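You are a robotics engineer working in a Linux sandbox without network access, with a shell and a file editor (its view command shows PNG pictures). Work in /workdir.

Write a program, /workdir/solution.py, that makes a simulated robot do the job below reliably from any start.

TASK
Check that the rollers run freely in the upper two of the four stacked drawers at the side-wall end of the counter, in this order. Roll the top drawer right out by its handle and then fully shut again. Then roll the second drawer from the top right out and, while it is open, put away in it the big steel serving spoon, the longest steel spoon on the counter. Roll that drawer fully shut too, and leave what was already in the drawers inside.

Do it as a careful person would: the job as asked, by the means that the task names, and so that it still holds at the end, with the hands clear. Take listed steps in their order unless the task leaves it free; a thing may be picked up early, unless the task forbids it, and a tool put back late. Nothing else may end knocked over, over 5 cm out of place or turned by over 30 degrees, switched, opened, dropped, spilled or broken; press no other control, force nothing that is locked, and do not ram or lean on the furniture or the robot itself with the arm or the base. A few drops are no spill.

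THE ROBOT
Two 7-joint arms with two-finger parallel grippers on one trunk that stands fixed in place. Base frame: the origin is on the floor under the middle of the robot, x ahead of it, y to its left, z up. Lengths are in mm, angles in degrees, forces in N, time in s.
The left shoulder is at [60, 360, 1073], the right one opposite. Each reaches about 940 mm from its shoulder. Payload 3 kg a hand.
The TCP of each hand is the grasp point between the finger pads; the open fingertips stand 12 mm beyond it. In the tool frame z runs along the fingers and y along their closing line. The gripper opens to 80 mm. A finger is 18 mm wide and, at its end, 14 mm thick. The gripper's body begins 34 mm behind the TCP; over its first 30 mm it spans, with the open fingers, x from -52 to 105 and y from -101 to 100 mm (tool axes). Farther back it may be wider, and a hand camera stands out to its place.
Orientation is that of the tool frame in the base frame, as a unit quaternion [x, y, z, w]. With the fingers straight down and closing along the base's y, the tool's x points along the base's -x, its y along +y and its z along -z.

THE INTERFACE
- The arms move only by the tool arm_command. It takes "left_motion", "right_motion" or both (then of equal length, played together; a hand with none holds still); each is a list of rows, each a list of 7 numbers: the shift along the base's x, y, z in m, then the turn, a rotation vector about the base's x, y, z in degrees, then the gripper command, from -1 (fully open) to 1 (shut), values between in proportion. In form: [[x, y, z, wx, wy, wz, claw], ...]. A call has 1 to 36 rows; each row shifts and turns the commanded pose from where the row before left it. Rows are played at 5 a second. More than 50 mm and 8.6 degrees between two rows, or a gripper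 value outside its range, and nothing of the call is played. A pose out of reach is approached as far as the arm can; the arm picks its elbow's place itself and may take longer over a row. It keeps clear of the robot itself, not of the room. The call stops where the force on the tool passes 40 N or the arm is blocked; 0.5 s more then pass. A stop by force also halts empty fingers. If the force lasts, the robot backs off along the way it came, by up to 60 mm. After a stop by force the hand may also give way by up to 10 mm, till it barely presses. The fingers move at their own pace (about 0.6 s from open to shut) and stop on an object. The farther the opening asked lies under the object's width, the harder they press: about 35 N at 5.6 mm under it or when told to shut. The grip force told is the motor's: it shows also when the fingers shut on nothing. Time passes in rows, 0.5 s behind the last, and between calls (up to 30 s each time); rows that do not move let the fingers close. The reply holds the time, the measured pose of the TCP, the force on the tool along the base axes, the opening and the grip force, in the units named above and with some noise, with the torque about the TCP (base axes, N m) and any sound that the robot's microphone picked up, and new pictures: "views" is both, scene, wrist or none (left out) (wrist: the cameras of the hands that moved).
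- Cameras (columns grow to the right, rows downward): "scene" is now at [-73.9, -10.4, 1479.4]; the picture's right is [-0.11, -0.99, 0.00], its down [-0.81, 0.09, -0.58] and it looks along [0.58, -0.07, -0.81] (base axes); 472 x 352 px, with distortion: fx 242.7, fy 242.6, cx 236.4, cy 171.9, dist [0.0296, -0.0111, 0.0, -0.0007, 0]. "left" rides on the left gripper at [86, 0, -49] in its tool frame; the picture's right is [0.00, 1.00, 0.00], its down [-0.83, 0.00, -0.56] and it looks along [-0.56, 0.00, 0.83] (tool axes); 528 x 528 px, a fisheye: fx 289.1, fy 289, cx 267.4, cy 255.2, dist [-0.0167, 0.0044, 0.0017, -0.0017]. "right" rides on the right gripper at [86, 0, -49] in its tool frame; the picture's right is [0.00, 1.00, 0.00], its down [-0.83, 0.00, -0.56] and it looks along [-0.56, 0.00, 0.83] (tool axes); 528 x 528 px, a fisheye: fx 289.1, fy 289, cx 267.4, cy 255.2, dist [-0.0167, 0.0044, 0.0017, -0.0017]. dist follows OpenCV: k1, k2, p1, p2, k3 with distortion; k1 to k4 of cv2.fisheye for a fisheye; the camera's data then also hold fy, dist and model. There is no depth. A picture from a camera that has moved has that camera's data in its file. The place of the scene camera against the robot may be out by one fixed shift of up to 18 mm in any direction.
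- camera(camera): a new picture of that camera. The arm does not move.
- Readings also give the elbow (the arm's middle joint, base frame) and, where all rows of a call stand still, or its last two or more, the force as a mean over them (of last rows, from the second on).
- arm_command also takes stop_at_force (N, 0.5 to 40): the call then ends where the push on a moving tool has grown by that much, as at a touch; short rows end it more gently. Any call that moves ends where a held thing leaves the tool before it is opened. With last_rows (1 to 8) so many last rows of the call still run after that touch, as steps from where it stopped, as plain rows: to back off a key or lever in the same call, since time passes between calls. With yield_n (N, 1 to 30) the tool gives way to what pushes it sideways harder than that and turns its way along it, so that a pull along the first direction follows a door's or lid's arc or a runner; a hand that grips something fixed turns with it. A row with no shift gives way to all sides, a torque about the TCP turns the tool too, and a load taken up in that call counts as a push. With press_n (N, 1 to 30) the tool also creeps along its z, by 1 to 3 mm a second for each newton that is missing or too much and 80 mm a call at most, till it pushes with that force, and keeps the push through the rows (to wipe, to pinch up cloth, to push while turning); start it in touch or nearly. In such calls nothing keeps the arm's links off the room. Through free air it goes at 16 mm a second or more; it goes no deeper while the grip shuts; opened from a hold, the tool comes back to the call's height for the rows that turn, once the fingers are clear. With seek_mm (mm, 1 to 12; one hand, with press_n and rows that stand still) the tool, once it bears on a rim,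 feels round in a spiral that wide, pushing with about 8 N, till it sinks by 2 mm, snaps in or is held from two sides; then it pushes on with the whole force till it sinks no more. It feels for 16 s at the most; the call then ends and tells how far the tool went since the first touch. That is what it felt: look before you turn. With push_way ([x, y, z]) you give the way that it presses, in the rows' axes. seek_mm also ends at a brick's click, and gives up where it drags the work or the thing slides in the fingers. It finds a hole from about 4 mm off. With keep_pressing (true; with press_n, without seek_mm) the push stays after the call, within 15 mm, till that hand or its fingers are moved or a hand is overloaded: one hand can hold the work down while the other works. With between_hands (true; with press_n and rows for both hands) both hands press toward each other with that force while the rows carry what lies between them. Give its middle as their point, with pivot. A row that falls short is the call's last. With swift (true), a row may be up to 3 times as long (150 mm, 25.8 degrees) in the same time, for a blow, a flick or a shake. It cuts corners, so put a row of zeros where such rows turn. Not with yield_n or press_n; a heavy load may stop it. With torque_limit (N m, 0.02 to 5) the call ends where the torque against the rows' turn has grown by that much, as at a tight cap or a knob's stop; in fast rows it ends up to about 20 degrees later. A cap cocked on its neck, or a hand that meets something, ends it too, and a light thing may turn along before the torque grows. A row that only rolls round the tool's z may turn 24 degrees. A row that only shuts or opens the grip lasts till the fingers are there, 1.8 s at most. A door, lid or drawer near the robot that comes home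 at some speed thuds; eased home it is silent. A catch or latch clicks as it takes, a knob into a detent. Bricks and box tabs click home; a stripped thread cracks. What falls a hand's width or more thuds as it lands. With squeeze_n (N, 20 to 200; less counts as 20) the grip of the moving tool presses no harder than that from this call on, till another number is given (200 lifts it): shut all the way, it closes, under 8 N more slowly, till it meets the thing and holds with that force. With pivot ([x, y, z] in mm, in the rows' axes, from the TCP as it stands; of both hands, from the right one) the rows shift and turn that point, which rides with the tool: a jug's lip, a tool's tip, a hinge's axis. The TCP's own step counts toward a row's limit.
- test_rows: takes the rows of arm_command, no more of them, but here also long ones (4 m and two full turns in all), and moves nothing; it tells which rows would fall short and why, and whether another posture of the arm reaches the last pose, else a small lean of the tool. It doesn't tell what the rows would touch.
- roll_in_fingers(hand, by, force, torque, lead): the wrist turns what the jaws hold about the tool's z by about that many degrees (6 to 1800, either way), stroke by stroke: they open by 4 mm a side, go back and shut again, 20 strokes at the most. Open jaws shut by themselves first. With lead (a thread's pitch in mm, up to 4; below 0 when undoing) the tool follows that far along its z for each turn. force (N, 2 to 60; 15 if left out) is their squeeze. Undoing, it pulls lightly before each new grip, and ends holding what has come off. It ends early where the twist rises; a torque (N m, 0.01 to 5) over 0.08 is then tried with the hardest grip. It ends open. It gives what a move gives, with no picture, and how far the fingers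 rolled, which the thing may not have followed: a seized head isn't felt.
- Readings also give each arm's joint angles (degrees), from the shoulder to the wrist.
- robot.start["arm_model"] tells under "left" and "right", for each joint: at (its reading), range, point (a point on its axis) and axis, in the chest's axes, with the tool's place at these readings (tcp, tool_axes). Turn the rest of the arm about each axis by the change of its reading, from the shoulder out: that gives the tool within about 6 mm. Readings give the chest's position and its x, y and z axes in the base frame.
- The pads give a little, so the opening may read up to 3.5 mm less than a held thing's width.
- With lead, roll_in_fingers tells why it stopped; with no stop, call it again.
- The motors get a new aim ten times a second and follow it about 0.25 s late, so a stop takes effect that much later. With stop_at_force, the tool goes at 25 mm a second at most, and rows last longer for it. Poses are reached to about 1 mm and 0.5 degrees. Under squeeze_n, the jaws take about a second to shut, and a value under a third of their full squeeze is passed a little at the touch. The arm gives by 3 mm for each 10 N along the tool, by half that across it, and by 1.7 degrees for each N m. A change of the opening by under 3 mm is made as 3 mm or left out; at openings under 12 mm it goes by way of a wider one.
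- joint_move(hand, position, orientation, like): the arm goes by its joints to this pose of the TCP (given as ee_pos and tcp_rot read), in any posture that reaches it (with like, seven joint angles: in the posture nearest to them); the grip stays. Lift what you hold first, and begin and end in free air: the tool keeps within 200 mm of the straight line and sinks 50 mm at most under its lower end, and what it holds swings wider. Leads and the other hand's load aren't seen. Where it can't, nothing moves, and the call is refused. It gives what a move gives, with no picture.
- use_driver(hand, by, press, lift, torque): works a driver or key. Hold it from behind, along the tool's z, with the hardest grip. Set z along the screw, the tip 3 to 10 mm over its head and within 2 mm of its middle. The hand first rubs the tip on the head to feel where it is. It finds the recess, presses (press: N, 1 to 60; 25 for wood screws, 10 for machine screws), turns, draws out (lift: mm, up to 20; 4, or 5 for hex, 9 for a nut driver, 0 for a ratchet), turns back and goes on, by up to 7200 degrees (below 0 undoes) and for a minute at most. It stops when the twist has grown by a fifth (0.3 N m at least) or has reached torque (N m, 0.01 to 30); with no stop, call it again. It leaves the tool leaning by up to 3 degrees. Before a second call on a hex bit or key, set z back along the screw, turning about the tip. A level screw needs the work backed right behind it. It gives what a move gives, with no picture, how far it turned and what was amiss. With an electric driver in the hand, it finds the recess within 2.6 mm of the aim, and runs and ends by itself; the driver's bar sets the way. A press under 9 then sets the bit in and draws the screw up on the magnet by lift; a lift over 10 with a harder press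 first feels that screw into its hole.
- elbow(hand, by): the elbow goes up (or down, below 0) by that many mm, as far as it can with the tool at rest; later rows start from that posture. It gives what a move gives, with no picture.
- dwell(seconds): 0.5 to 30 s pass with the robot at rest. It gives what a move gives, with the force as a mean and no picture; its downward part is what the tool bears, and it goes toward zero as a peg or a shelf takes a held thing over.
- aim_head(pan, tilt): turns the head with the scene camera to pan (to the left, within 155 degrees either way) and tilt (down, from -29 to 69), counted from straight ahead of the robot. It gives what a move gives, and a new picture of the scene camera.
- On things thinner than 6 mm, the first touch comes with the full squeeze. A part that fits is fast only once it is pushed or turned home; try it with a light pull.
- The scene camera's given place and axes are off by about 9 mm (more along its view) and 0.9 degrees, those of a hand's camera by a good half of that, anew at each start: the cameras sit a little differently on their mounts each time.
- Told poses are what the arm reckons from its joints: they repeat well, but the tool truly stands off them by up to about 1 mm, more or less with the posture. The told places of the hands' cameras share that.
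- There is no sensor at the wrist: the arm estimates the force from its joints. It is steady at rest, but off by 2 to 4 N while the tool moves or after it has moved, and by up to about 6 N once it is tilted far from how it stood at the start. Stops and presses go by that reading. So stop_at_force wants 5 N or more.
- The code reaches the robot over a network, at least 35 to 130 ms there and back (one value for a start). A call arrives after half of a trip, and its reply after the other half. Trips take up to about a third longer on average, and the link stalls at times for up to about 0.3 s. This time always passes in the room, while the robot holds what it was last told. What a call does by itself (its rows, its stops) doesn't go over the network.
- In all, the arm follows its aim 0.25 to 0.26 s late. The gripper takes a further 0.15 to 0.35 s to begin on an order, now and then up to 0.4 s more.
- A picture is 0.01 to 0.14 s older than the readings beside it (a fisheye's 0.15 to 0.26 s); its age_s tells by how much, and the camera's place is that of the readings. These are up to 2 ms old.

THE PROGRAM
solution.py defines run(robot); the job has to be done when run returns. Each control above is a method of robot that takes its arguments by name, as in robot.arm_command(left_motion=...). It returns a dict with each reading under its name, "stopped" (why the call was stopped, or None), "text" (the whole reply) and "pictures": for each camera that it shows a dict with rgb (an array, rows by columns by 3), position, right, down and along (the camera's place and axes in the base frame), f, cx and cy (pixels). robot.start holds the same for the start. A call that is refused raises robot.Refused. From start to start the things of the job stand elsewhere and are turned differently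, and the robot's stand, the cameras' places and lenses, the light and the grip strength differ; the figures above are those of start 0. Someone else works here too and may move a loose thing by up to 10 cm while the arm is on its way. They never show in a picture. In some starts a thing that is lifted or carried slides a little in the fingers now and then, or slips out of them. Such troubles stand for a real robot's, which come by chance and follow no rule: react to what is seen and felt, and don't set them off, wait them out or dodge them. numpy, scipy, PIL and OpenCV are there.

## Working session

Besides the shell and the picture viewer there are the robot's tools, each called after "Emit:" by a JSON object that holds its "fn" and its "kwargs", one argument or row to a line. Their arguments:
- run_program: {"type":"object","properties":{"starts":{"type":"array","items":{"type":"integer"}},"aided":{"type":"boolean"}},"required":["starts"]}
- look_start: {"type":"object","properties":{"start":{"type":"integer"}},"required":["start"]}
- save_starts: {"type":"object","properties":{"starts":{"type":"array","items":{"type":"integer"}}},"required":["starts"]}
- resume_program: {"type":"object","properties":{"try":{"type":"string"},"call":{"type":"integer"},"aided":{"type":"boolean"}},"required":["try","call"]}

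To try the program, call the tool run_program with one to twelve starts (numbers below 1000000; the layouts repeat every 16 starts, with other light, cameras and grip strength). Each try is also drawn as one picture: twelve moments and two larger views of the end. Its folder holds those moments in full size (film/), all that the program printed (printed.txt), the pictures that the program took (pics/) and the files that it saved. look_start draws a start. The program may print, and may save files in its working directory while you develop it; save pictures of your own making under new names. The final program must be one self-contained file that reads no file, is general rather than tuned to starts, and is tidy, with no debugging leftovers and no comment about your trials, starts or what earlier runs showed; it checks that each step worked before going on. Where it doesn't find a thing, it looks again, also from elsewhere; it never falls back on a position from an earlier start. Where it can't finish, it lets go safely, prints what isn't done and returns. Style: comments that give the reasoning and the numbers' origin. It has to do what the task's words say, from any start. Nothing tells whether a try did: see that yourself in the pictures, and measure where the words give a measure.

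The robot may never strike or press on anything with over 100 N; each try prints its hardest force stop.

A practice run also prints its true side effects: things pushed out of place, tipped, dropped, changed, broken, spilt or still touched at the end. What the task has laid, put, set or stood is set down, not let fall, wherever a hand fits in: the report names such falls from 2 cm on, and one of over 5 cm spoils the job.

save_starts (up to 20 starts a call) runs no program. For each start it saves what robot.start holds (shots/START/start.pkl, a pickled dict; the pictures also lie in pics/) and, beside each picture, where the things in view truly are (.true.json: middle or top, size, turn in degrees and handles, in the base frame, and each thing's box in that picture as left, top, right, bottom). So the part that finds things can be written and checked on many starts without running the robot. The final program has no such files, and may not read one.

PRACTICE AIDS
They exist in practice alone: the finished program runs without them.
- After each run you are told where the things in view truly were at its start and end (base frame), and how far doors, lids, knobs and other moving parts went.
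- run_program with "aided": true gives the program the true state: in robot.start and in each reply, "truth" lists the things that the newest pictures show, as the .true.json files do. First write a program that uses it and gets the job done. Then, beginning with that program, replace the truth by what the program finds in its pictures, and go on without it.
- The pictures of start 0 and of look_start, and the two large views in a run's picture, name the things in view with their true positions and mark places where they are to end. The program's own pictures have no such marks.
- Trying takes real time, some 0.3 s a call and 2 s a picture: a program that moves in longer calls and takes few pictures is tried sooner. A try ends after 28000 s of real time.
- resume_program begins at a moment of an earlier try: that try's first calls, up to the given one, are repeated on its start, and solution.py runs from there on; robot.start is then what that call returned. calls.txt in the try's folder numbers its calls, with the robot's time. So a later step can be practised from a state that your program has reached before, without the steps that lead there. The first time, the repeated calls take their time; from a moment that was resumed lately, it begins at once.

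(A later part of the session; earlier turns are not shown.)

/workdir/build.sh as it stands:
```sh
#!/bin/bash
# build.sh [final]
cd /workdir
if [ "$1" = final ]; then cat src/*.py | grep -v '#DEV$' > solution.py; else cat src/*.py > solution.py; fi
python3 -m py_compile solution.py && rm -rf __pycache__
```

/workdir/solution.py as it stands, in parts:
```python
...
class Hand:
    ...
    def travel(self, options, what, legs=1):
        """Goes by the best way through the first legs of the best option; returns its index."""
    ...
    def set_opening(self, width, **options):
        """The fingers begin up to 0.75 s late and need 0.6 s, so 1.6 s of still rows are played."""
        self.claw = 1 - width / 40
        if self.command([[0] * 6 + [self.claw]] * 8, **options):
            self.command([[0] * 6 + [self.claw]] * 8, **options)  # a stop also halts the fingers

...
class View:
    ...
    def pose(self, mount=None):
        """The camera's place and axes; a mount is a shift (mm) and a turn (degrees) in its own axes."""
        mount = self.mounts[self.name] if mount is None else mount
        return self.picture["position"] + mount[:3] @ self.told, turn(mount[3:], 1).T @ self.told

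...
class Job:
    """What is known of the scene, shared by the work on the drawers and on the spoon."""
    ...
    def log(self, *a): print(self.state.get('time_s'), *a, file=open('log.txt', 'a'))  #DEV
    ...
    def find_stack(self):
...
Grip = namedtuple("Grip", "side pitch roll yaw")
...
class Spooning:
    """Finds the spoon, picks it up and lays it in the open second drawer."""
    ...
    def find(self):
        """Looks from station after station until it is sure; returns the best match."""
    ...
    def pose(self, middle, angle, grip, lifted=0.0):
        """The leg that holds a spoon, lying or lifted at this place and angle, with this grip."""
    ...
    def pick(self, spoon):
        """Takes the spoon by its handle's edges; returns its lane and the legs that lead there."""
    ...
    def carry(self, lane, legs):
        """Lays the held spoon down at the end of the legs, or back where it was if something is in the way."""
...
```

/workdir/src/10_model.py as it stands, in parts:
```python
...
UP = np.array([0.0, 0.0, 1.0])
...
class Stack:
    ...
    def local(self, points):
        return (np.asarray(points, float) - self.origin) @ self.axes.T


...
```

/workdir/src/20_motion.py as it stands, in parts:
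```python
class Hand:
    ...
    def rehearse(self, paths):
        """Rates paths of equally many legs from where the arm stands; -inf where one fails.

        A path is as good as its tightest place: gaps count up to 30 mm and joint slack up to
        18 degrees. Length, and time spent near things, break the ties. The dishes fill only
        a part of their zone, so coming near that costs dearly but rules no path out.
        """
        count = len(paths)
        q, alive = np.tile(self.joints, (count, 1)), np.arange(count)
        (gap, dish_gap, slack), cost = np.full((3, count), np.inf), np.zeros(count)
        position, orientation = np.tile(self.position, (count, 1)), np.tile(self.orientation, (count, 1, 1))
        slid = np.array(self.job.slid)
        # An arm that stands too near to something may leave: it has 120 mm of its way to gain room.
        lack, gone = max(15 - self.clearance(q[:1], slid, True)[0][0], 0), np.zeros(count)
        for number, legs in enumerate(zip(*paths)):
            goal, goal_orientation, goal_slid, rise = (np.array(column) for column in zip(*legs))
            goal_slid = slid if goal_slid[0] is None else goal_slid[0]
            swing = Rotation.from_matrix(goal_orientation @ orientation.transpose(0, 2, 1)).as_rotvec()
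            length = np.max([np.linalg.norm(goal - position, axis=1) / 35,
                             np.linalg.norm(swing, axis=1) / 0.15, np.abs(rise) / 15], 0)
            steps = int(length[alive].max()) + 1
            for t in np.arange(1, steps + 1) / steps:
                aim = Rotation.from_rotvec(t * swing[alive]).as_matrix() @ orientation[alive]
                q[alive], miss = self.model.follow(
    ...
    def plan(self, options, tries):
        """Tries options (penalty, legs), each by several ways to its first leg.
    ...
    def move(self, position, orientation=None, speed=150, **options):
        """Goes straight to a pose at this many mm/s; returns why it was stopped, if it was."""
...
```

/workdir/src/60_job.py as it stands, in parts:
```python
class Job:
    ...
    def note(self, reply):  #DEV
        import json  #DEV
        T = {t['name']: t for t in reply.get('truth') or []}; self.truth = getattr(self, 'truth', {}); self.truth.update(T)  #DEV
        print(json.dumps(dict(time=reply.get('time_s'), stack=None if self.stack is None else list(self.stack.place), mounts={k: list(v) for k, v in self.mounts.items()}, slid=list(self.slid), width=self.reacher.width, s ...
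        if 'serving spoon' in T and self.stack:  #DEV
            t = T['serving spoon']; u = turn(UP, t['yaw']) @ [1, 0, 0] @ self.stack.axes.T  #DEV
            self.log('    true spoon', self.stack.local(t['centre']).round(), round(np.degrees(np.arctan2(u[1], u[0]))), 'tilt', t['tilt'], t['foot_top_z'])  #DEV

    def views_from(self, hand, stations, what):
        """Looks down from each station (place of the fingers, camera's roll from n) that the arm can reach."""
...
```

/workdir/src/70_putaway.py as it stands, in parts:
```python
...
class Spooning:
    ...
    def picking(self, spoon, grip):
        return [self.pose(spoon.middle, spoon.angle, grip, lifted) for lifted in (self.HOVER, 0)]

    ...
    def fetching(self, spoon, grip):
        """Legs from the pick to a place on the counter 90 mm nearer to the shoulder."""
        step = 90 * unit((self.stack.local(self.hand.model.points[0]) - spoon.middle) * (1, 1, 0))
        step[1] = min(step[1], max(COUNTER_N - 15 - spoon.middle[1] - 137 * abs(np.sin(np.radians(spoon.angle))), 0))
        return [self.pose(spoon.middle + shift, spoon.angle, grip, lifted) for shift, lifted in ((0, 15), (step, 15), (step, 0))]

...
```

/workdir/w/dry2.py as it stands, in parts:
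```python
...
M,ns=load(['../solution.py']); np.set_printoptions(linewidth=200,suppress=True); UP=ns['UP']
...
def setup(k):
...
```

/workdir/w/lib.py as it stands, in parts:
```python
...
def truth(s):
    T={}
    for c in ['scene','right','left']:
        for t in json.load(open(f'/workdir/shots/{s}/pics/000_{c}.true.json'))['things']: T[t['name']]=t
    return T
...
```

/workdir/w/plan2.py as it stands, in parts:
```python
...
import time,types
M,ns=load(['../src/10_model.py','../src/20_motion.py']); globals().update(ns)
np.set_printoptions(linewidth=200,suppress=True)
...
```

```bash
cd /workdir && python3 - <<'E'
p='src/20_motion.py'; s=open(p).read()
s=s.replace('"""Rates paths of equally many legs from where the arm stands; -inf where one fails.','"""Rates paths from where the arm stands, all at once; -inf where one fails.')
s=s.replace('''        for number, legs in enumerate(zip(*paths)):
''','''        for number in range(max(map(len, paths))):
            legs = [path[min(number, len(path) - 1)] for path in paths]  # a short path waits at its end
''')
open(p,'w').write(s)
E
./build.sh; cd w; cat > dry4.py <<'E'
from dry2 import *
import time
N=int(sys.argv[1])
for k in map(int,sys.argv[2:]):
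    job,S=setup(k); st=job.stack; t=truth(k)['serving spoon']; u=np.array([np.cos(np.radians(t['yaw'])),np.sin(np.radians(t['yaw'])),0])@st.axes.T
    c,ang=st.local(t['centre']),np.degrees(np.arctan2(u[1],u[0])); s0=job.robot.st; rng=np.random.default_rng(k)
    print('==',k,c.round(),round(ang))
    for i in range(N):
        # moves away from the robot only
        th=np.radians(-45+rng.uniform(-75,75)); d=rng.uniform(55,100)*np.exp(1j*th)*(i>0); m=np.array([c[0]+d.real,c[1]+d.imag,905]); an=ang+(i>0)*rng.uniform(-15,15)
        job.robot.st=job.state=s0; t0=time.time(); txt=f'{m[:2].round()} {an:.0f}'
        try:
            for _ in range(3):
                sp=ns['Spoon'](m,an,1); g,l=S.plan(sp); txt+=f' | {tuple(g)} {job.choice[2]} {job.last[3]}'
                if l: break
                legs=S.picking(sp,g)+S.fetching(sp,g)
                for leg in legs: S.hand.move(leg.position,leg.orientation)
                S.hand.move(S.hand.position+150*UP); next(job.views_from(S.hand,S.OVER_COUNTER,'x'))
                m=m+st.local(legs[-1].position)-st.local(legs[1].position); m[2]=905
        except ns['Trouble'] as e: txt+=' NO WAY'
        print('  ',txt,round(time.time()-t0),flush=True)
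E
(timeout 560 python3 dry4.py 12 11 8 1 > a.txt & timeout 560 python3 dry4.py 12 10 14 3 > b.txt; wait); cat a.txt b.txt
```

```text
== 11 [ -94. -189.  916.] 167
   [ -94. -189.] 167 | (-1, 10, 0, 0) 1.6:-100/90/5 merit 33 gap 25 slack 13 dish 12 4
   [-121. -244.] 180 | (1, -12, 16, 0) 3.1:25/90/-12 merit 16 gap 17 slack 17 dish 9 12
   [-114. -246.] 180 | (1, -12, 16, 0) 3.1:25/90/-12 merit 16 gap 17 slack 18 dish 8 10
   [ -30. -221.] 167 | (1, -24, 16, 0) FETCH merit -10 gap 15 slack 18 dish 13 | (1, 0, 8, 0) 1.6:-100/90/5 merit 42 gap 24 slack 18 dish 40 8
   [ -31. -213.] 156 | (-1, 30, 0, 0) FETCH merit -1 gap 23 slack 20 dish 6 | (-1, 10, 0, 0) 1.6:-100/90/5 merit 44 gap 25 slack 19 dish 52 9
   [  -9. -192.] 167 | (-1, 30, 0, 0) FETCH merit -1 gap 23 slack 14 dish 12 | (-1, 10, 0, 0) 1.6:-100/90/5 merit 44 gap 25 slack 19 dish 59 11
   [ -14. -185.] 181 | (1, -24, 16, 0) FETCH merit -8 gap 15 slack 23 dish 29 | (1, 0, 8, 0) 1.6:-100/90/5 merit 42 gap 24 slack 21 dish 65 9
   [ -93. -269.] 167 | (1, -24, 16, 0) FETCH merit -24 gap 15 slack 23 dish -2 | (1, 0, 16, 0) 1.6:-100/90/5 merit 37 gap 24 slack 22 dish 19 11
   [ -62. -264.] 159 | (-1, 30, 8, 0) FETCH merit -20 gap 27 slack 17 dish -9 | (1, 0, 16, 0) 1.6:-100/90/5 merit 37 gap 24 slack 23 dish 26 9
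   [  -0. -188.] 156 | (-1, 30, 0, 0) FETCH merit 8 gap 23 slack 18 dish 30 | (-1, 10, 0, 0) 1.6:-100/90/5 merit 44 gap 25 slack 22 dish 73 10
   [ -51. -241.] 154 | (1, -24, 16, 0) FETCH merit -12 gap 15 slack 19 dish 10 | (-1, 10, 0, 0) 1.6:-100/90/5 merit 44 gap 25 slack 23 dish 28 11
   [ -22. -170.] 156 | (-1, 20, 8, 0) FETCH merit 13 gap 36 slack 18 dish 53 | (1, 0, 0, 0) 1.6:-100/90/5 merit 48 gap 24 slack 23 dish 86 11
== 8 [-100. -151.  916.] 62
   [-100. -151.] 62 | (1, 0, -8, 0) 1.6:-100/90/5 merit 43 gap 24 slack 23 dish 110 4
   [  -6. -154.] 59 NO WAY 5
   [ -58. -209.] 50 | (1, 30, -16, -20) FETCH merit -33 gap 24 slack 13 dish 21 | (-1, 0, -8, 0) 1.6:-100/90/5 merit 42 gap 24 slack 23 dish 74 10
   [ -56. -200.] 55 | (1, 30, -16, -20) FETCH merit -32 gap 24 slack 14 dish 31 | (1, 0, 0, 0) 1.6:-100/90/5 merit 46 gap 24 slack 17 dish 99 9
   [-102. -214.] 71 | (1, 0, -16, 0) 1.6:-100/90/5 merit 37 gap 24 slack 21 dish 53 3
   [ -63. -206.] 65 | (-1, 20, -16, 20) FETCH merit -20 gap 27 slack 18 dish 39 | (1, 0, 0, 0) 1.6:-100/90/5 merit 48 gap 24 slack 23 dish 108 10
   [ -26. -192.] 74 | (1, -24, -16, 20) FETCH merit -45 gap 15 slack 10 dish 93 | (1, 0, -8, 0) 1.6:-100/90/5 merit 43 gap 24 slack 23 dish 108 9
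   [-109. -222.] 56 | (1, 0, -16, 0) 1.6:-100/90/5 merit 37 gap 24 slack 18 dish 42 4
   [-129. -207.] 59 | (-1, 10, -8, 0) 1.6:-100/90/5 merit 38 gap 25 slack 17 dish 31 4
   [ -60. -223.] 61 | (1, -24, -16, 20) FETCH merit -54 gap 15 slack 4 dish 65 | (1, 0, -8, 0) 1.6:-100/90/5 merit 42 gap 24 slack 23 dish 91 9
   [ -43. -182.] 51 | (1, 30, -16, -20) FETCH merit -26 gap 24 slack 18 dish 45 | (1, 10, 0, 0) 1.6:-100/90/5 merit 45 gap 25 slack 18 dish 102 9
   [ -80. -207.] 58 | (-1, 10, -16, 20) 1.6:-100/90/5 merit 1 gap 25 slack 13 dish 22 8
== 1 [-143.  -43.  916.] 5
   [-143.  -43.] 5 | (-1, 0, 0, 0) 1.6:-100/90/5 merit 48 gap 24 slack 23 dish 151 4
   [-79. -16.] 3 | (-1, -12, 0, 0) 1.6:-100/90/5 merit 34 gap 15 slack 21 dish 175 4
   [-70. -37.] 6 | (-1, -12, 0, 0) 1.6:-100/90/5 merit 34 gap 15 slack 20 dish 156 4
   [-182. -123.] 6 | (-1, 0, 0, 0) 1.6:-100/90/5 merit 48 gap 24 slack 23 dish 72 5
   [-113. -128.] -1 | (-1, -12, 0, 0) 1.6:-100/90/5 merit 34 gap 15 slack 20 dish 63 4
   [-105.  -91.] 2 | (-1, -12, 0, 0) 1.6:-100/90/5 merit 34 gap 15 slack 21 dish 101 4
   [-142. -109.] 13 | (-1, 0, 0, 0) 1.6:-100/90/5 merit 43 gap 24 slack 15 dish 89 5
   [-127. -118.] 19 | (-1, 0, -8, 0) 1.6:-100/90/5 merit 42 gap 24 slack 22 dish 95 4
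   [-63.  -7.] 6 | (-1, -12, 0, 0) 1.6:-100/90/5 merit 34 gap 15 slack 21 dish 186 5
   [-130. -103.] 19 | (-1, 0, -8, 0) 1.6:-100/90/5 merit 42 gap 24 slack 23 dish 109 4
   [-99. -83.] 9 | (-1, 0, -16, 0) 1.6:-100/90/5 merit 37 gap 24 slack 19 dish 133 4
   [-60. -48.] 18 | (-1, -12, -8, 0) 1.6:-100/90/5 merit 29 gap 15 slack 21 dish 160 3
== 10 [-176. -212.  916.] 166
   [-176. -212.] 166 | (1, 0, 16, 0) 1.6:-100/90/5 merit 37 gap 24 slack 22 dish 18 4
   [-186. -289.] 155 | (-1, 10, 8, 0) 1.6:-100/90/5 merit 13 gap 25 slack 18 dish -10 11
   [ -87. -238.] 164 | (1, -12, 16, 0) 1.6:-100/90/5 merit 12 gap 15 slack 15 dish 9 7
   [ -92. -175.] 161 | (-1, 10, -8, 0) 1.6:-100/90/5 merit 39 gap 25 slack 20 dish 25 3
   [-102. -261.] 176 | (1, -12, 16, 0) 3.1:25/90/-12 merit 6 gap 17 slack 16 dish 1 9
   [-118. -190.] 173 | (1, 0, 8, 0) 1.6:-100/90/5 merit 42 gap 24 slack 19 dish 16 4
   [-191. -306.] 158 | (-1, 10, 8, 0) 1.6:-100/90/5 merit 5 gap 25 slack 14 dish -12 13
   [-108. -202.] 180 | (1, 0, 16, 0) 1.6:-100/90/5 merit 37 gap 24 slack 23 dish 19 4
   [-125. -258.] 159 | (1, -12, 16, 0) 7.9:-105/-90/5 merit 11 gap 15 slack 20 dish 9 12
   [-115. -246.] 171 | (1, -12, 16, 0) 3.1:25/90/-12 merit 13 gap 17 slack 15 dish 9 11
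   [-184. -277.] 177 | (1, 0, 16, 0) 1.6:-100/90/5 merit 19 gap 24 slack 18 dish -3 16
   [-118. -245.] 155 | (-1, 10, 8, 0) 1.6:-100/90/5 merit 15 gap 25 slack 15 dish -4 14
== 14 [-181. -113.  916.] -133
   [-181. -113.] -133 | (1, 0, 0, 0) 1.6:-100/90/5 merit 47 gap 24 slack 24 dish 79 5
   [ -98. -100.] -132 | (1, 0, 0, 0) 1.6:-100/90/5 merit 47 gap 24 slack 21 dish 90 4
   [ -94. -122.] -134 | (1, 0, 8, 0) 1.6:-100/90/5 merit 42 gap 24 slack 22 dish 77 4
   [-108. -163.] -146 | (1, 0, 8, 0) 1.6:-100/90/5 merit 42 gap 24 slack 21 dish 38 3
   [-100. -148.] -136 | (1, 0, 8, 0) 1.6:-100/90/5 merit 42 gap 24 slack 22 dish 54 3
   [-134. -159.] -128 | (1, 0, 8, 0) 1.6:-100/90/5 merit 42 gap 24 slack 23 dish 33 3
   [-119.  -84.] -134 | (1, 0, 0, 0) 1.6:-100/90/5 merit 47 gap 24 slack 23 dish 110 4
   [-103.  -94.] -135 | (1, 0, 0, 0) 1.6:-100/90/5 merit 47 gap 24 slack 23 dish 101 4
   [-128. -132.] -143 | (1, 0, 0, 0) 1.6:-100/90/5 merit 47 gap 24 slack 23 dish 61 4
   [-120. -102.] -147 | (1, 0, 0, 0) 1.6:-100/90/5 merit 47 gap 24 slack 23 dish 90 4
   [-97. -84.] -119 | (1, 0, 0, 0) 1.6:-100/90/5 merit 47 gap 24 slack 22 dish 91 4
   [ -85. -123.] -138 | (1, 0, 8, 0) 1.6:-100/90/5 merit 42 gap 24 slack 22 dish 80 3
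== 3 [-173. -146.  916.] 124
   [-173. -146.] 124 | (1, 0, 0, 0) 1.6:-100/90/5 merit 48 gap 24 slack 24 dish 101 6
   [-123. -178.] 122 | (-1, 10, 0, 0) 1.6:-100/90/5 merit 44 gap 25 slack 25 dish 53 5
   [-132. -193.] 131 | (-1, 10, -8, 0) 1.6:-100/90/5 merit 39 gap 25 slack 25 dish 39 4
   [-190. -217.] 125 | (1, 0, 0, 0) 1.6:-100/90/5 merit 48 gap 24 slack 24 dish 30 5
   [-127. -213.] 131 | (-1, 10, 0, 0) 1.6:-100/90/5 merit 44 gap 25 slack 21 dish 24 5
   [-111. -119.] 128 | (1, 0, 0, 0) 1.6:-100/90/5 merit 48 gap 24 slack 23 dish 122 4
   [-108. -165.] 109 | (-1, 10, 0, 0) 1.6:-100/90/5 merit 44 gap 25 slack 22 dish 61 4
   [-112. -116.] 118 | (1, 0, 0, 0) 1.6:-100/90/5 merit 48 gap 24 slack 23 dish 139 4
   [ -94. -127.] 123 | (1, 0, -8, 0) 1.6:-100/90/5 merit 43 gap 24 slack 19 dish 117 4
   [-117. -150.] 130 | (-1, 10, 0, 0) 1.6:-100/90/5 merit 44 gap 25 slack 25 dish 84 4
   [-147. -200.] 129 | (1, 0, -8, 0) 1.6:-100/90/5 merit 42 gap 24 slack 21 dish 37 4
   [-113. -125.] 128 | (1, 0, 0, 0) 1.6:-100/90/5 merit 48 gap 24 slack 22 dish 117 5
```

```bash
cd /workdir && ./build.sh && cat >> solution.py <<'E'


def run(robot):
    job = Job(robot); job.find_stack()
    S = Spooning(job); hand = S.hand; hand.set_opening(80)
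    S.lanes = []
    todo = [(-24, 16, 0), (30, 0, 0), (30, 16, 20), (20, 16, 20), (-24, 16, 20), (20, 8, 0), (30, 8, 0), (-24, 0, 0)]
    count = [0]
    def fetching(spoon, grip):
        step = np.array([-120 - spoon.middle[0], -150 - spoon.middle[1], 0]) + (30 if count[0] % 2 else -30) * np.array([1, -1, 0])
        return [S.pose(spoon.middle + shift, spoon.angle, grip, lifted) for shift, lifted in ((0, 15), (step, 15), (step, 0))]
    S.fetching = fetching
    for p, r, y in todo:
        count[0] += 1
        def plan(spoon):
            grips = [Grip(s, p, r * a, y * b) for s in (1, -1) for a in (1, -1) for b in (1, -1)]
            g = grips[hand.travel([(0, S.picking(spoon, g) + S.fetching(spoon, g)) for g in grips], "the spoon")]
            job.log('choice', g)
            return g, None
        S.plan = plan
        try:
            spoon = S.find()
            lane, legs = S.pick(spoon)
            S.carry(lane, legs)
            job.log('OK')
        except (Fumble, NoWay) as e:
            job.log('FAILED', repr(e))
    S.find()
E
```

```text
(no output)
```

Emit:
{"fn": "run_program", "kwargs": {
  "starts": [11,8,14],
  "aided": true
}}

```text
start 11: the program ran to its end; ended at 264 s after 118 calls; force stops 0; side effects: none; picture: runs/032_start11/film.png
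truly, at the start (base frame, mm): top drawer middle [983.0, -222.0, 779.0], slid to 0.0 (shut 0.0, open 475.0); second drawer middle [983.0, -222.0, 635.0], slid to 0.0 (shut 0.0, open 475.0); serving spoon middle [874.0, -246.0, 916.0], turned -148.0 degrees
truly, at the end (base frame, mm): top drawer middle [983.0, -222.0, 779.0], slid to 0.0 (shut 0.0, open 475.0); second drawer middle [983.0, -222.0, 635.0], slid to 0.0 (shut 0.0, open 475.0); serving spoon middle [874.0, -235.0, 916.0], turned -152.0 degrees; carrot dish middle [1056.0, -381.0, 937.0], turned -135.0 degrees; small wooden spoon middle [1083.0, -260.0, 909.0], turned -22.0 degrees
truly, parts that move: top drawer slides from 0 (shut) to 475 (open) mm: 0 at the start, 0 to 0 on the way, 0 at the end; second drawer slides from 0 (shut) to 475 (open) mm: 0 at the start, 0 to 0 on the way, 0 at the end

start 8: the program ran to its end; ended at 306 s after 152 calls; force stops 0; side effects: none; picture: runs/032_start8/film.png
truly, at the start (base frame, mm): top drawer middle [983.0, -222.0, 779.0], slid to 0.0 (shut 0.0, open 475.0); second drawer middle [983.0, -222.0, 635.0], slid to 0.0 (shut 0.0, open 475.0); serving spoon middle [843.0, -223.0, 916.0], turned 107.0 degrees
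truly, at the end (base frame, mm): top drawer middle [983.0, -222.0, 779.0], slid to 0.0 (shut 0.0, open 475.0); second drawer middle [983.0, -222.0, 635.0], slid to 0.0 (shut 0.0, open 475.0); serving spoon middle [781.0, -244.0, 916.0], turned 126.0 degrees; kitchen scale tare button middle [628.0, -683.0, 924.0], slid to -0.0 (shut 0.0, open 2.0); kitchen scale middle [728.0, -700.0, 914.0], turned -132.0 degrees
truly, parts that move: top drawer slides from 0 (shut) to 475 (open) mm: 0 at the start, 0 to 0 on the way, 0 at the end; second drawer slides from 0 (shut) to 475 (open) mm: 0 at the start, 0 to 0 on the way, 0 at the end; third drawer slides from 0 (shut) to 475 (open) mm: 0 at the start, 0 to 0 on the way, 0 at the end; kitchen scale tare button slides from 0 (shut) to 2 (open) mm: -0 at the start, -0 to -0 on the way, -0 at the end

start 14: the program ran to its end; ended at 248 s after 126 calls; force stops 0; side effects: none; picture: runs/032_start14/film.png
truly, at the start (base frame, mm): top drawer middle [983.0, -222.0, 779.0], slid to 0.0 (shut 0.0, open 475.0); second drawer middle [983.0, -222.0, 635.0], slid to 0.0 (shut 0.0, open 475.0); serving spoon middle [759.0, -254.0, 916.0], turned -88.0 degrees
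truly, at the end (base frame, mm): top drawer middle [983.0, -222.0, 779.0], slid to 0.0 (shut 0.0, open 475.0); second drawer middle [983.0, -222.0, 635.0], slid to 0.0 (shut 0.0, open 475.0); serving spoon middle [871.0, -238.0, 916.0], turned -67.0 degrees; carrot dish middle [1056.0, -381.0, 937.0], turned -135.0 degrees; small wooden spoon middle [1083.0, -260.0, 909.0], turned -22.0 degrees
truly, parts that move: top drawer slides from 0 (shut) to 475 (open) mm: 0 at the start, 0 to 0 on the way, 0 at the end; second drawer slides from 0 (shut) to 475 (open) mm: 0 at the start, 0 to 0 on the way, 0 at the end; kitchen scale tare button slides from 0 (shut) to 2 (open) mm: -0 at the start, -0 to -0 on the way, -0 at the end; store cupboard drawer slides from 0 (shut) to 475 (open) mm: -0 at the start, -0 to -0 on the way, -0 at the end
```

```bash
cd /workdir && ./build.sh; d=$(ls -d runs/*_start11 | tail -1 | cut -c6-8); for s in 11 8 14; do echo == $s; cut -c1-125 runs/${d}_start$s/log.txt | grep -v "plan \|fit \|^[0-9.]* at \| leg \|changed by as much" | sed -n '/search/,$p' | awk '{printf "%s%s", $0, (/OK|FAILED/ ? "\n" : " ; ")}' | sed 's/  */ /g; s/true spoon/T/g; s/Grip(side=//; s/pitch=//; s/roll=//; s/yaw=//; s/\[[0-9.]*, [0-9.]*\]//g; s/\(^\|; \)[0-9]*\.[0-9] /\1/g'; echo; done
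```

```text
== 11
search [ -93. -187. 905.] 167.0 0.6 ; choice 1, -24, 16, 0) ; T [ -93. -188. 916.] 167 tilt 0  ; search [ 38. -368. 905.] 340.0 0.43 ; FAILED NoWay('the right arm has no clear way to the spoon')
T [ -93. -188. 916.] 167 tilt 0  ; search [ -93. -188. 905.] 167.0 0.6 ; choice -1, 30, 0, 0) ; T [ -93. -188. 916.] 167 tilt 0  ; search [ -98. -187. 905.] 167.0 0.57 ; level 0 8.6 0.3 ; pick 8.6 [-122.1 -181.3 922.1] 20.7 ; OK
T [-143. -121. 916.] 167 tilt 0  ; search [-144. -120. 905.] 167.0 0.66 ; choice -1, 30, -16, -20) ; T [-143. -121. 916.] 167 tilt 0  ; search [-142. -122. 905.] 167.0 0.49 ; level 0 4.4 2.4 ; pick 4.4 [-164.8 -116.8 931.6] 20.8 ; FAILED Fumble()
T [-149. -131. 916.] 155 tilt 17  ; search [-146. -130. 905.] 153.5 0.62 ; choice 1, 20, 16, 20) ; T [-149. -131. 916.] 155 tilt 17  ; search [-149. -130. 905.] 153.5 0.67 ; level 0 2.7 3.3 ; pick 2.7 [-170.8 -119.6 932.1] 21.1 ; FAILED Fumble()
T [-148. -121. 916.] 164 tilt 14  ; search [-149. -121. 905.] 165.0 0.63 ; choice 1, -24, -16, -20) ; T [-148. -121. 916.] 164 tilt 14  ; search [-150. -119. 905.] 163.5 0.35 ; FAILED Fumble()
T [-148. -121. 916.] 164 tilt 14  ; search [-148. -121. 905.] 165.0 0.63 ; choice -1, 20, -8, 0) ; T [-148. -121. 916.] 164 tilt 14  ; search [-153. -121. 905.] 163.5 0.47 ; level 0 8.4 -0.1 ; pick 8.4 [-175.6 -114.5 925.4] 21.0 ; OK
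T [-145. -120. 916.] 163 tilt 10  ; search [-145. -119. 905.] 164.0 0.66 ; choice -1, 30, -8, 0) ; T [-145. -120. 916.] 163 tilt 10  ; search [-150. -120. 905.] 162.5 0.52 ; level 0 8.4 -0.5 ; pick 8.4 [-173.5 -113.5 925.4] 20.8 ; OK
T [ -85. -180. 916.] 163 tilt 14  ; search [ -87. -183. 905.] 166.0 0.52 ; choice 1, -24, 0, 0) ; T [ -85. -180. 916.] 163 tilt 14  ; search [ 38. -373. 905.] 340.5 0.38 ; FAILED NoWay('the right arm has no clear way to the spoon')
T [ -85. -180. 916.] 163 tilt 14  ; search [ -86. -183. 905.] 166.0 0.52 ; 
== 8
search [-101. -151. 905.] 61.5 0.53 ; choice -1, -24, -16, 0) ; T [-100. -150. 916.] 62 tilt 0  ; search [ -98. -148. 905.] 61.5 0.45 ; level 0 8.0 -0.4 ; pick 8.0 [ -86.2 -126.2 928.6] 31.2 ; OK
T [ -92. -184. 916.] 62 tilt 0  ; search [ -93. -184. 905.] 62.0 0.6 ; FAILED NoWay('the right arm has no clear way to the spoon')
T [ -92. -184. 916.] 62 tilt 0  ; search [ -94. -184. 905.] 62.5 0.59 ; choice 1, 30, -16, -20) ; T [ -92. -184. 916.] 62 tilt 0  ; search [ -91. -184. 905.] 62.0 0.65 ; level 0 2.4 3.4 ; pick 2.4 [ -78.7 -163.5 932.4] 30.9 ; FAILED Fumble()
T [ -98. -177. 916.] 51 tilt 3  ; search [ -99. -176. 905.] 50.0 0.55 ; choice -1, 20, -16, 20) ; T [ -98. -177. 916.] 51 tilt 3  ; search [ -96. -177. 905.] 50.5 0.52 ; pick 32.2 [ -80.1 -158.3 935.7] 0.0 ; FAILED Fumble()
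T [-141. -221. 916.] 51 tilt 1  ; search [-141. -219. 905.] 51.0 0.56 ; choice 1, -24, -16, 20) ; T [-141. -221. 916.] 51 tilt 1  ; search [-142. -222. 905.] 51.5 0.58 ; level 0 3.8 3.4 ; pick 3.8 [-125.8 -203.1 931.4] 30.4 ; FAILED Fumble()
T [-135. -225. 916.] 83 tilt 17  ; search [-136. -221. 905.] 82.0 0.54 ; choice -1, 20, -8, 0) ; T [-135. -225. 916.] 83 tilt 17  ; search [-133. -224. 905.] 82.0 0.5 ; level 0 7.7 0.2 ; pick 7.7 [-129.4 -199.7 925.3] 30.9 ; OK
T [-152. -121. 916.] 83 tilt 13  ; search [-152. -121. 905.] 82.0 0.59 ; choice -1, 30, -8, 0) ; T [-152. -121. 916.] 83 tilt 13  ; search [-152. -121. 905.] 82.0 0.57 ; level 0 8.0 0.2 ; pick 8.0 [-148.1 -97.2 926.6] 30.9 ; OK
T [ -90. -180. 916.] 84 tilt 17  ; search [ -92. -178. 905.] 83.5 0.54 ; choice 1, -24, 0, 0) ; T [ -90. -180. 916.] 84 tilt 17  ; search [ -87. -178. 905.] 80.5 0.4 ; level 0 8.0 0.4 ; pick 8.0 [ -83. -154.1 922. ] 30.9 ; OK
T [-159. -121. 916.] 81 tilt 14  ; search [-158. -121. 905.] 82.0 0.46 ; T [-159. -121. 916.] 81 tilt 14  ; search [-158. -121. 905.] 81.0 0.41 ; T [-159. -121. 916.] 81 tilt 14  ; search [ 12. -89. 617.] 15.5 0.12 ; T [-159. -121. 916.] 81 tilt 14  ; search [-144. -79. 617.] 13.5 0.18 ; T [-159. -121. 916.] 81 tilt 14  ; search [-155. -75. 617.] 18.5 0.16 ; T [-159. -121. 916.] 81 tilt 14  ; search [-156. -121. 905.] 81.5 0.38 ; T [-159. -121. 916.] 81 tilt 14  ; search [-159. -120. 905.] 80.5 0.52 ; 
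== 14
search [-182. -110. 905.] 226.5 0.57 ; choice 1, -24, 16, 0) ; T [-183. -110. 916.] -133 tilt 0  ; search [-181. -111. 905.] 226.0 0.44 ; level 0 4.1 3.2 ; pick 4.1 [-197. -129.4 932.5] 27.6 ; FAILED Fumble()
T [-181. -111. 916.] -147 tilt 0  ; search [-184. -113. 905.] 212.5 0.58 ; choice -1, 30, 0, 0) ; T [-181. -111. 916.] -147 tilt 0  ; search [-183. -113. 905.] 212.0 0.62 ; level 0 8.2 0.2 ; pick 8.2 [-202.9 -125.3 921.5] 27.9 ; OK
T [-149. -119. 916.] -147 tilt 0  ; search [-150. -120. 905.] 212.5 0.57 ; choice -1, 30, 16, 20) ; T [-149. -119. 916.] -147 tilt 0  ; search [-150. -121. 905.] 212.5 0.53 ; level 0 4.6 2.6 ; pick 4.6 [-169.5 -133.5 931.9] 28.4 ; FAILED Fumble()
T [-157. -113. 916.] -136 tilt 14  ; search [-157. -112. 905.] 224.5 0.55 ; choice -1, 20, 16, 20) ; T [-157. -113. 916.] -136 tilt 14  ; search [-157. -114. 905.] 224.5 0.56 ; level 0 3.0 4.8 ; pick 3.0 [-174.1 -132. 934.1] 27.9 ; FAILED Fumble()
T [-168. -111. 916.] -124 tilt 0  ; search [-169. -112. 905.] 236.5 0.58 ; choice -1, -24, 16, 20) ; T [-168. -111. 916.] -124 tilt 0  ; search [-170. -116. 905.] 235.5 0.46 ; level 0 2.8 2.0 ; pick 2.8 [-183.7 -135.8 930.9] 28.3 ; FAILED Fumble()
T [-180. -109. 916.] -112 tilt 14  ; search [-181. -111. 905.] 248.5 0.55 ; choice -1, 20, 8, 0) ; T [-180. -109. 916.] -112 tilt 14  ; search [-179. -110. 905.] 249.0 0.58 ; level 0 7.8 0.3 ; pick 7.8 [-187.8 -132.3 925.7] 28.0 ; OK
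T [-150. -119. 916.] -112 tilt 14  ; search [-151. -120. 905.] 248.5 0.49 ; choice 1, 30, 8, 0) ; T [-150. -119. 916.] -112 tilt 14  ; search [-150. -119. 905.] 248.5 0.52 ; level 0 7.8 0.2 ; pick 7.8 [-158.7 -141.1 926.7] 27.8 ; OK
T [ -93. -179. 916.] -112 tilt 3  ; search [ -93. -182. 905.] 247.5 0.56 ; FAILED NoWay('the right arm has no clear way to the spoon')
T [ -93. -179. 916.] -112 tilt 3  ; search [ -93. -182. 905.] 247.5 0.55 ; 
```

```bash
cd /workdir; ls; wc -l src/*; cat build.sh; cat src/70_putaway.py
```

```text
build.sh
pics
runs
shots
solution.py
src
start0
w
  160 src/10_model.py
  189 src/20_motion.py
   66 src/30_view.py
  123 src/40_stack.py
   89 src/50_spoon.py
   52 src/55_lanes.py
  259 src/60_job.py
  263 src/70_putaway.py
   40 src/80_run.py
 1241 total
#!/bin/bash
# build.sh [final]
cd /workdir
if [ "$1" = final ]; then cat src/*.py | grep -v '#DEV$' > solution.py; else cat src/*.py > solution.py; fi
python3 -m py_compile solution.py && rm -rf __pycache__


# A way to hold the spoon: whether the camera is over the bowl (1) or the handle (-1), and the
# hand's pitch, roll and yaw in degrees against the spoon, which lengthen the arm's reach.
Grip = namedtuple("Grip", "side pitch roll yaw")


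class Fumble(Exception):
    """The spoon is not, or no longer, where it was thought to be."""


class Spooning:
    """Finds the spoon, picks it up and lays it in the open second drawer."""

    # In pictures the spoon's outline scores 0.39 to 0.76, and anything else on the counter 0.4 at most.
    LIKELY, SURE = 0.36, 0.46
    HOVER = 150.0  # from this height the hand's camera sees the whole spoon
    CLEAR = 78.0  # lifted this far in the drawer, it is over the utensils and under the top drawer
    OVER_COUNTER = [((a, n, 1130), roll) for a, n, roll in (
        (-150, -130, 0), (-200, -130, 70), (0, -110, -20), (-350, -130, 0), (-150, -240, 20), (-550, -130, 0))]

    def __init__(self, job):
        self.job, self.hand, self.stack = job, job.reacher, job.stack
        self.out = job.slid[1]
        self.over_drawer = [((a, max(self.out * 0.45, 150), z), roll) for a, z, roll in (
            (-30, 900, 0), (0, 880, 70), (20, 880, -60))]
        # The spoon's tip lies 30 mm behind the front wall, or less to keep its end in the open.
        self.lane_n = max(self.out - INSIDE_FRONT - 164, min(122, self.out - INSIDE_FRONT - 148))
        self.lanes, self.way_back, self.handled = [], [], False

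    def survey_drawer(self):
        self.hand.set_opening(80)
        views = list(itertools.islice(self.job.views_from(self.hand, self.over_drawer, "look into the drawer"), 2))
        if not views:
            raise Trouble("the inside of the drawer could not be seen")
        lanes = free_lanes(views, self.stack, self.lane_n)
        self.lanes = [lane for lane in lanes if lane.cost < lanes[0].cost + 10]
        self.job.log('lanes', ' '.join('%.1f:%d/%d/%d' % l for l in self.lanes))  #DEV

    def search(self, view):
        """The best match in a view: on the counter if the camera is over that, else in the drawer."""
        a, n, z = self.stack.local(view.pose()[0])
        if z > COUNTER_Z + 150:
            spoon = search_spoon(view, self.stack, COUNTER_Z, (a - 400, min(a + 400, WALL_A)), (-400, 10))
        else:
            # Nearer to a side wall, the gripper's body would not get down to it.
            spoon = search_spoon(view, self.stack, FLOOR_Z, (-160, 160),
                                 (max(self.out - INSIDE_BACK, -100), self.out - INSIDE_FRONT))
        self.job.log('search', spoon.middle.round(), spoon.angle, round(spoon.score, 2))  #DEV
        return spoon

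    def find(self):
        """Looks from station after station until it is sure; returns the best match."""
        stations, best = list(self.OVER_COUNTER), Spoon(None, None, 0.0)
        if self.handled:
            # It may have fallen into the drawer, most likely if the hand lost it over that.
            turn_of_drawer = 0 if self.stack.local(self.hand.position)[1] > COUNTER_N else 2
            stations[turn_of_drawer:turn_of_drawer] = self.over_drawer
        for view in self.job.views_from(self.hand, stations, "look for the spoon"):
            best = max(best, self.search(view), key=lambda spoon: spoon.score)
            if best.score > self.SURE:
                break
        if best.score < self.LIKELY:
            raise Trouble("the spoon is nowhere to be seen")
        return best

    def pose(self, middle, angle, grip, lifted=0.0):
        """The leg that holds a spoon, lying or lifted at this place and angle, with this grip."""
        way = self.stack.a * np.cos(np.radians(angle)) + self.stack.n * np.sin(np.radians(angle))
        level_way = turn(UP, grip.yaw) @ way
        orientation = turn(level_way, grip.roll) @ tool_axes(-UP, grip.side * level_way) @ turn((0, 1, 0), grip.pitch)
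        # The fingertips' lowest corner stays 4 mm over the ground, or 2 mm where the hand leans.
        height = max(16, 2 + np.abs(orientation[2]) @ (9, GRIP_OPENING / 2 + 14, 12))
        return Leg(self.stack.point(middle) + GRIP_AT * way + (height + lifted) * UP, orientation)

    def picking(self, spoon, grip):
        return [self.pose(spoon.middle, spoon.angle, grip, lifted) for lifted in (self.HOVER, 0)]

    def carrying(self, spoon, grip, lane):
        """Legs from the pick to the floor of the drawer, all over the counter or the drawer."""
        # Shutting fingers turn the spoon square to themselves, so only their pitch is kept.
        held = grip._replace(roll=lane.lean * np.sign(lane.angle), yaw=0)
        place = np.array([lane.a, self.lane_n, FLOOR_Z])
        # A drawer that the deck stops leaves less than the spoon's length open. The spoon then
        # comes down slantwise, and is turned under the top drawer, over the other utensils.
        entry, slant = place, 0
        if self.lane_n < 165:
            entry = np.array([lane.a, (self.out - INSIDE_FRONT + 6) / 2, FLOOR_Z])
            slant = 40 * np.sign(np.sin(np.radians(spoon.angle - lane.angle)) + 1e-6)
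        if spoon.middle[2] == COUNTER_Z:
            # Forward first, so that the turning spoon keeps off the dishes behind.
            legs = [self.pose(spoon.middle + (0, forward, 0), spoon.angle, grip, 35) for forward in (0, 40)]
            legs.append(self.pose(entry, lane.angle + slant, held, 35 + COUNTER_Z - FLOOR_Z))
        else:
            # To the drawer's middle first, where it can turn without meeting a wall.
            middle = (np.clip(spoon.middle[0], -100, 100), entry[1], FLOOR_Z)
            legs = [self.pose((*at[:2], FLOOR_Z), spoon.angle, grip, self.CLEAR) for at in (spoon.middle, middle)]
        if slant:
            legs.append(self.pose(entry, lane.angle + slant, held, self.CLEAR))
        return legs + [self.pose(place, lane.angle, held, lifted) for lifted in (self.CLEAR, 0)]

    def fetching(self, spoon, grip):
        """Legs from the pick to a place on the counter 90 mm nearer to the shoulder."""
        step = 90 * unit((self.stack.local(self.hand.model.points[0]) - spoon.middle) * (1, 1, 0))
        step[1] = min(step[1], max(COUNTER_N - 15 - spoon.middle[1] - 137 * abs(np.sin(np.radians(spoon.angle))), 0))
        return [self.pose(spoon.middle + shift, spoon.angle, grip, lifted) for shift, lifted in ((0, 15), (step, 15), (step, 0))]

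    def moving(self, spoon, grip, lane):
        return self.carrying(spoon, grip, lane) if lane else self.fetching(spoon, grip)

    def plan(self, spoon):
        """Goes over the spoon with the grip that best serves the whole way; returns it and the lane.

        A spoon at the end of the arm's reach needs a hand that is pitched too far to go down
        among the utensils. It is then only fetched nearer, and the lane is None.
        """
        def awkward(grip):
            return abs(grip.pitch) / 3 + abs(grip.roll) / 1.5 + abs(grip.yaw) / 0.8

        def best(grips):
            return [grip for side in (1, -1) for grip in [grip for grip in grips if grip.side == side][:4]]

        # Rolled by more than 16 degrees, the fingers pinch with their very tips and tip the spoon on edge.
        grips = [Grip(*grip) for grip in itertools.product((1, -1), (0, 10, 20, 30, -12, -24), (0, 8, -8, 16, -16), (0, 20, -20))]
        merits, _ = self.hand.plan([(awkward(grip), self.picking(spoon, grip)) for grip in grips], 4)
        ranked = [grips[i] for i in np.argsort(-merits)]
        choices = list(itertools.product(best([grip for grip in ranked if abs(grip.pitch) <= 12]), self.lanes))
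        if spoon.middle[2] == COUNTER_Z:
            choices += [(grip, None) for grip in best(ranked)]
        options = [(awkward(grip) + (lane.cost if lane else 30), self.picking(spoon, grip) + self.moving(spoon, grip, lane))
                   for grip, lane in choices]
        grip, lane = choices[self.hand.travel(options, "the spoon")]
        self.job.log('choice', grip, '%.1f:%d/%d/%d' % lane if lane else 'FETCH')  #DEV
        return grip, lane

    def has_spoon(self):
        return self.hand.width > 1  # even turned on edge it is 2 mm thick

    def close_on(self, down, levels):
        """Shuts the fingers at one level after another (mm over a pose) till they meet the handle."""
        hand = self.hand
        hand.claw = 1 - GRIP_OPENING / 40
        # The last 40 mm are felt, for the fingers would meet a spoon that has been moved since.
        if hand.move(down.position + (levels[0] + 40) * UP, down.orientation, speed=70):
            return
        for level in levels:
            if hand.feel(down.position + level * UP) and level >= 0:
                return  # they stand on something
            height = hand.position[2]
            hand.set_opening(0, yield_n=6)  # the hand gives way if the fingertips meet the ground or the bowl
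            self.job.log('  level', level, hand.width, round(hand.position[2] - height, 1))  #DEV
            if self.has_spoon() and hand.position[2] < height + 6:  # on the bowl they ride up by 10 mm
                if level > 0:  # so far only the fingertips may have it
                    hand.set_opening(GRIP_OPENING)
                    hand.feel(hand.position - 10 * UP)
                    hand.set_opening(0)
                return
            if level < 0:
                hand.move(hand.position + 10 * UP)  # off the ground, which opening fingers would scrape
            hand.set_opening(GRIP_OPENING)

    def pick(self, spoon):
        """Takes the spoon by its handle's edges; returns its lane and the legs that lead there."""
        hand = self.hand
        for _ in range(4):
            grip, lane = self.plan(spoon)
            # Look again from close above: the spoon may have been moved meanwhile.
            planned, spoon = spoon, self.search(hand.view())
            if spoon.score < self.LIKELY:
                raise Fumble
            if np.linalg.norm(spoon.middle - planned.middle) < 20 and abs((spoon.angle - planned.angle + 180) % 360 - 180) < 6:
                break
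        else:
            raise Fumble
        # A spoon that fell may lie on other utensils, or on its face with its neck at the ground.
        on_others = (48, 36, 24, 12) if spoon.middle[2] == FLOOR_Z else ()
        self.close_on(self.picking(spoon, grip)[1], (*on_others, 0, -4) if self.handled else (0,))
        self.job.log('pick', hand.width, self.stack.local(hand.position).round(1), hand.reading('grasp_force'))  #DEV
        # The handle tapers, so its width tells where it is held: 8 mm at the neck, over 9.3 mm behind it.
        if not 6.5 < hand.width < 9.3:
            self.let_go()
            raise Fumble
        self.way_back, self.handled = [Leg(hand.position, hand.orientation)], True
        return lane, self.moving(spoon, grip, lane)

    def check_hold(self, width):
        """A change of the width may be a slip that is still going on, so it is then read again."""
        if self.has_spoon() and abs(self.hand.width - width) > 1:
            self.job.log('width changed', self.hand.width)  #DEV
            self.job.state = self.job.robot.dwell(seconds=0.5)
        if not self.has_spoon():
            self.job.log('SLIP', self.stack.local(self.hand.position).round(), self.job.state.get('heard'))  #DEV
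            self.let_go()
            raise Fumble

    def carry(self, lane, legs):
        """Lays the held spoon down at the end of the legs, or back where it was if something is in the way."""
        hand = self.hand
        for leg in legs:
            width = hand.width
            if leg is legs[-1]:
                hand.feel(leg.position - 6 * UP, force=7)
                # A spoon that has slid down to the fingertips lands 15 mm early; any higher, it has met something.
                stopped = hand.position[2] > leg.position[2] + 18
            else:
                if DROP and leg is legs[2] and not getattr(self, 'dropped', 0):  #DEV
                    self.dropped = 1; t = np.random.default_rng().uniform(.35, 1); hand.move(hand.position + t * (leg.position - hand.position), Rotation.from_rotvec(t * Rotation.from_matrix(leg.orientation @ hand.orientation.T).as_rotvec()).as_matrix() @ hand.orientation, speed=110)  #DEV
                    self.job.log('PRACTICE DROP', t); hand.set_opening(20); hand.set_opening(0); self.check_hold(width)  #DEV
                stopped = hand.move(leg.position, leg.orientation, speed=110)
            self.job.log('leg', self.stack.local(hand.position).round(), (hand.position - leg.position).round(1), hand.width)  #DEV
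            self.check_hold(width)
            if stopped:
                self.lanes = [other for other in self.lanes if other is not lane] or self.lanes
                self.put_back()
                raise Fumble
            self.way_back.append(leg)
        self.let_go()

    def put_back(self):
        while len(self.way_back) > 1:
            leg = self.way_back.pop()
            self.hand.move(leg.position, leg.orientation, speed=110)
        self.hand.feel(self.way_back[0].position - 6 * UP, force=7)
        self.let_go()

    def let_go(self):
        self.hand.set_opening(GRIP_OPENING)
        self.way_back = []
        above = self.stack.local(self.hand.position)[2]
        self.hand.move(self.hand.position + min(self.HOVER, 1080 - above) * UP, speed=100)
        self.hand.set_opening(80)

    def lies_in(self, lane):
        """Whether the spoon is seen within 30 mm and 12 degrees of its lane."""
        along, out = (middle + np.arange(-30, 31.0, 2) for middle in (lane.a, self.lane_n))
        views = itertools.chain([self.hand.view()], self.job.views_from(self.hand, self.over_drawer, "look into the drawer"))
        for view in views:
            spoon = match_spoon(view, self.stack, FLOOR_Z, along, out, lane.angle + np.arange(-12, 12.1, 2), 1.5)
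            self.job.log('lies', spoon.middle.round(), spoon.angle, round(spoon.score, 2))  #DEV
            if spoon.score > self.LIKELY:
                return True
        return False

    def put_away(self):
        """A spoon that slips is sought and taken again, even from the drawer: it is to be laid, not dropped."""
        self.survey_drawer()
        tries_in_drawer = 0
        for _ in range(10):
            spoon = self.find()
            tries_in_drawer += spoon.middle[2] == FLOOR_Z
            if tries_in_drawer > 3:  # more groping would only stir up the other utensils
                raise Trouble("the spoon fell into the drawer and could not be laid straight")
            try:
                lane, legs = self.pick(spoon)
                self.carry(lane, legs)
            except (Fumble, NoWay):
                continue
            finally:
                if self.way_back:  # still held, after an error
                    self.put_back()
            if lane and self.lies_in(lane):
                return
        raise Trouble("the spoon could not be reached or held")
```

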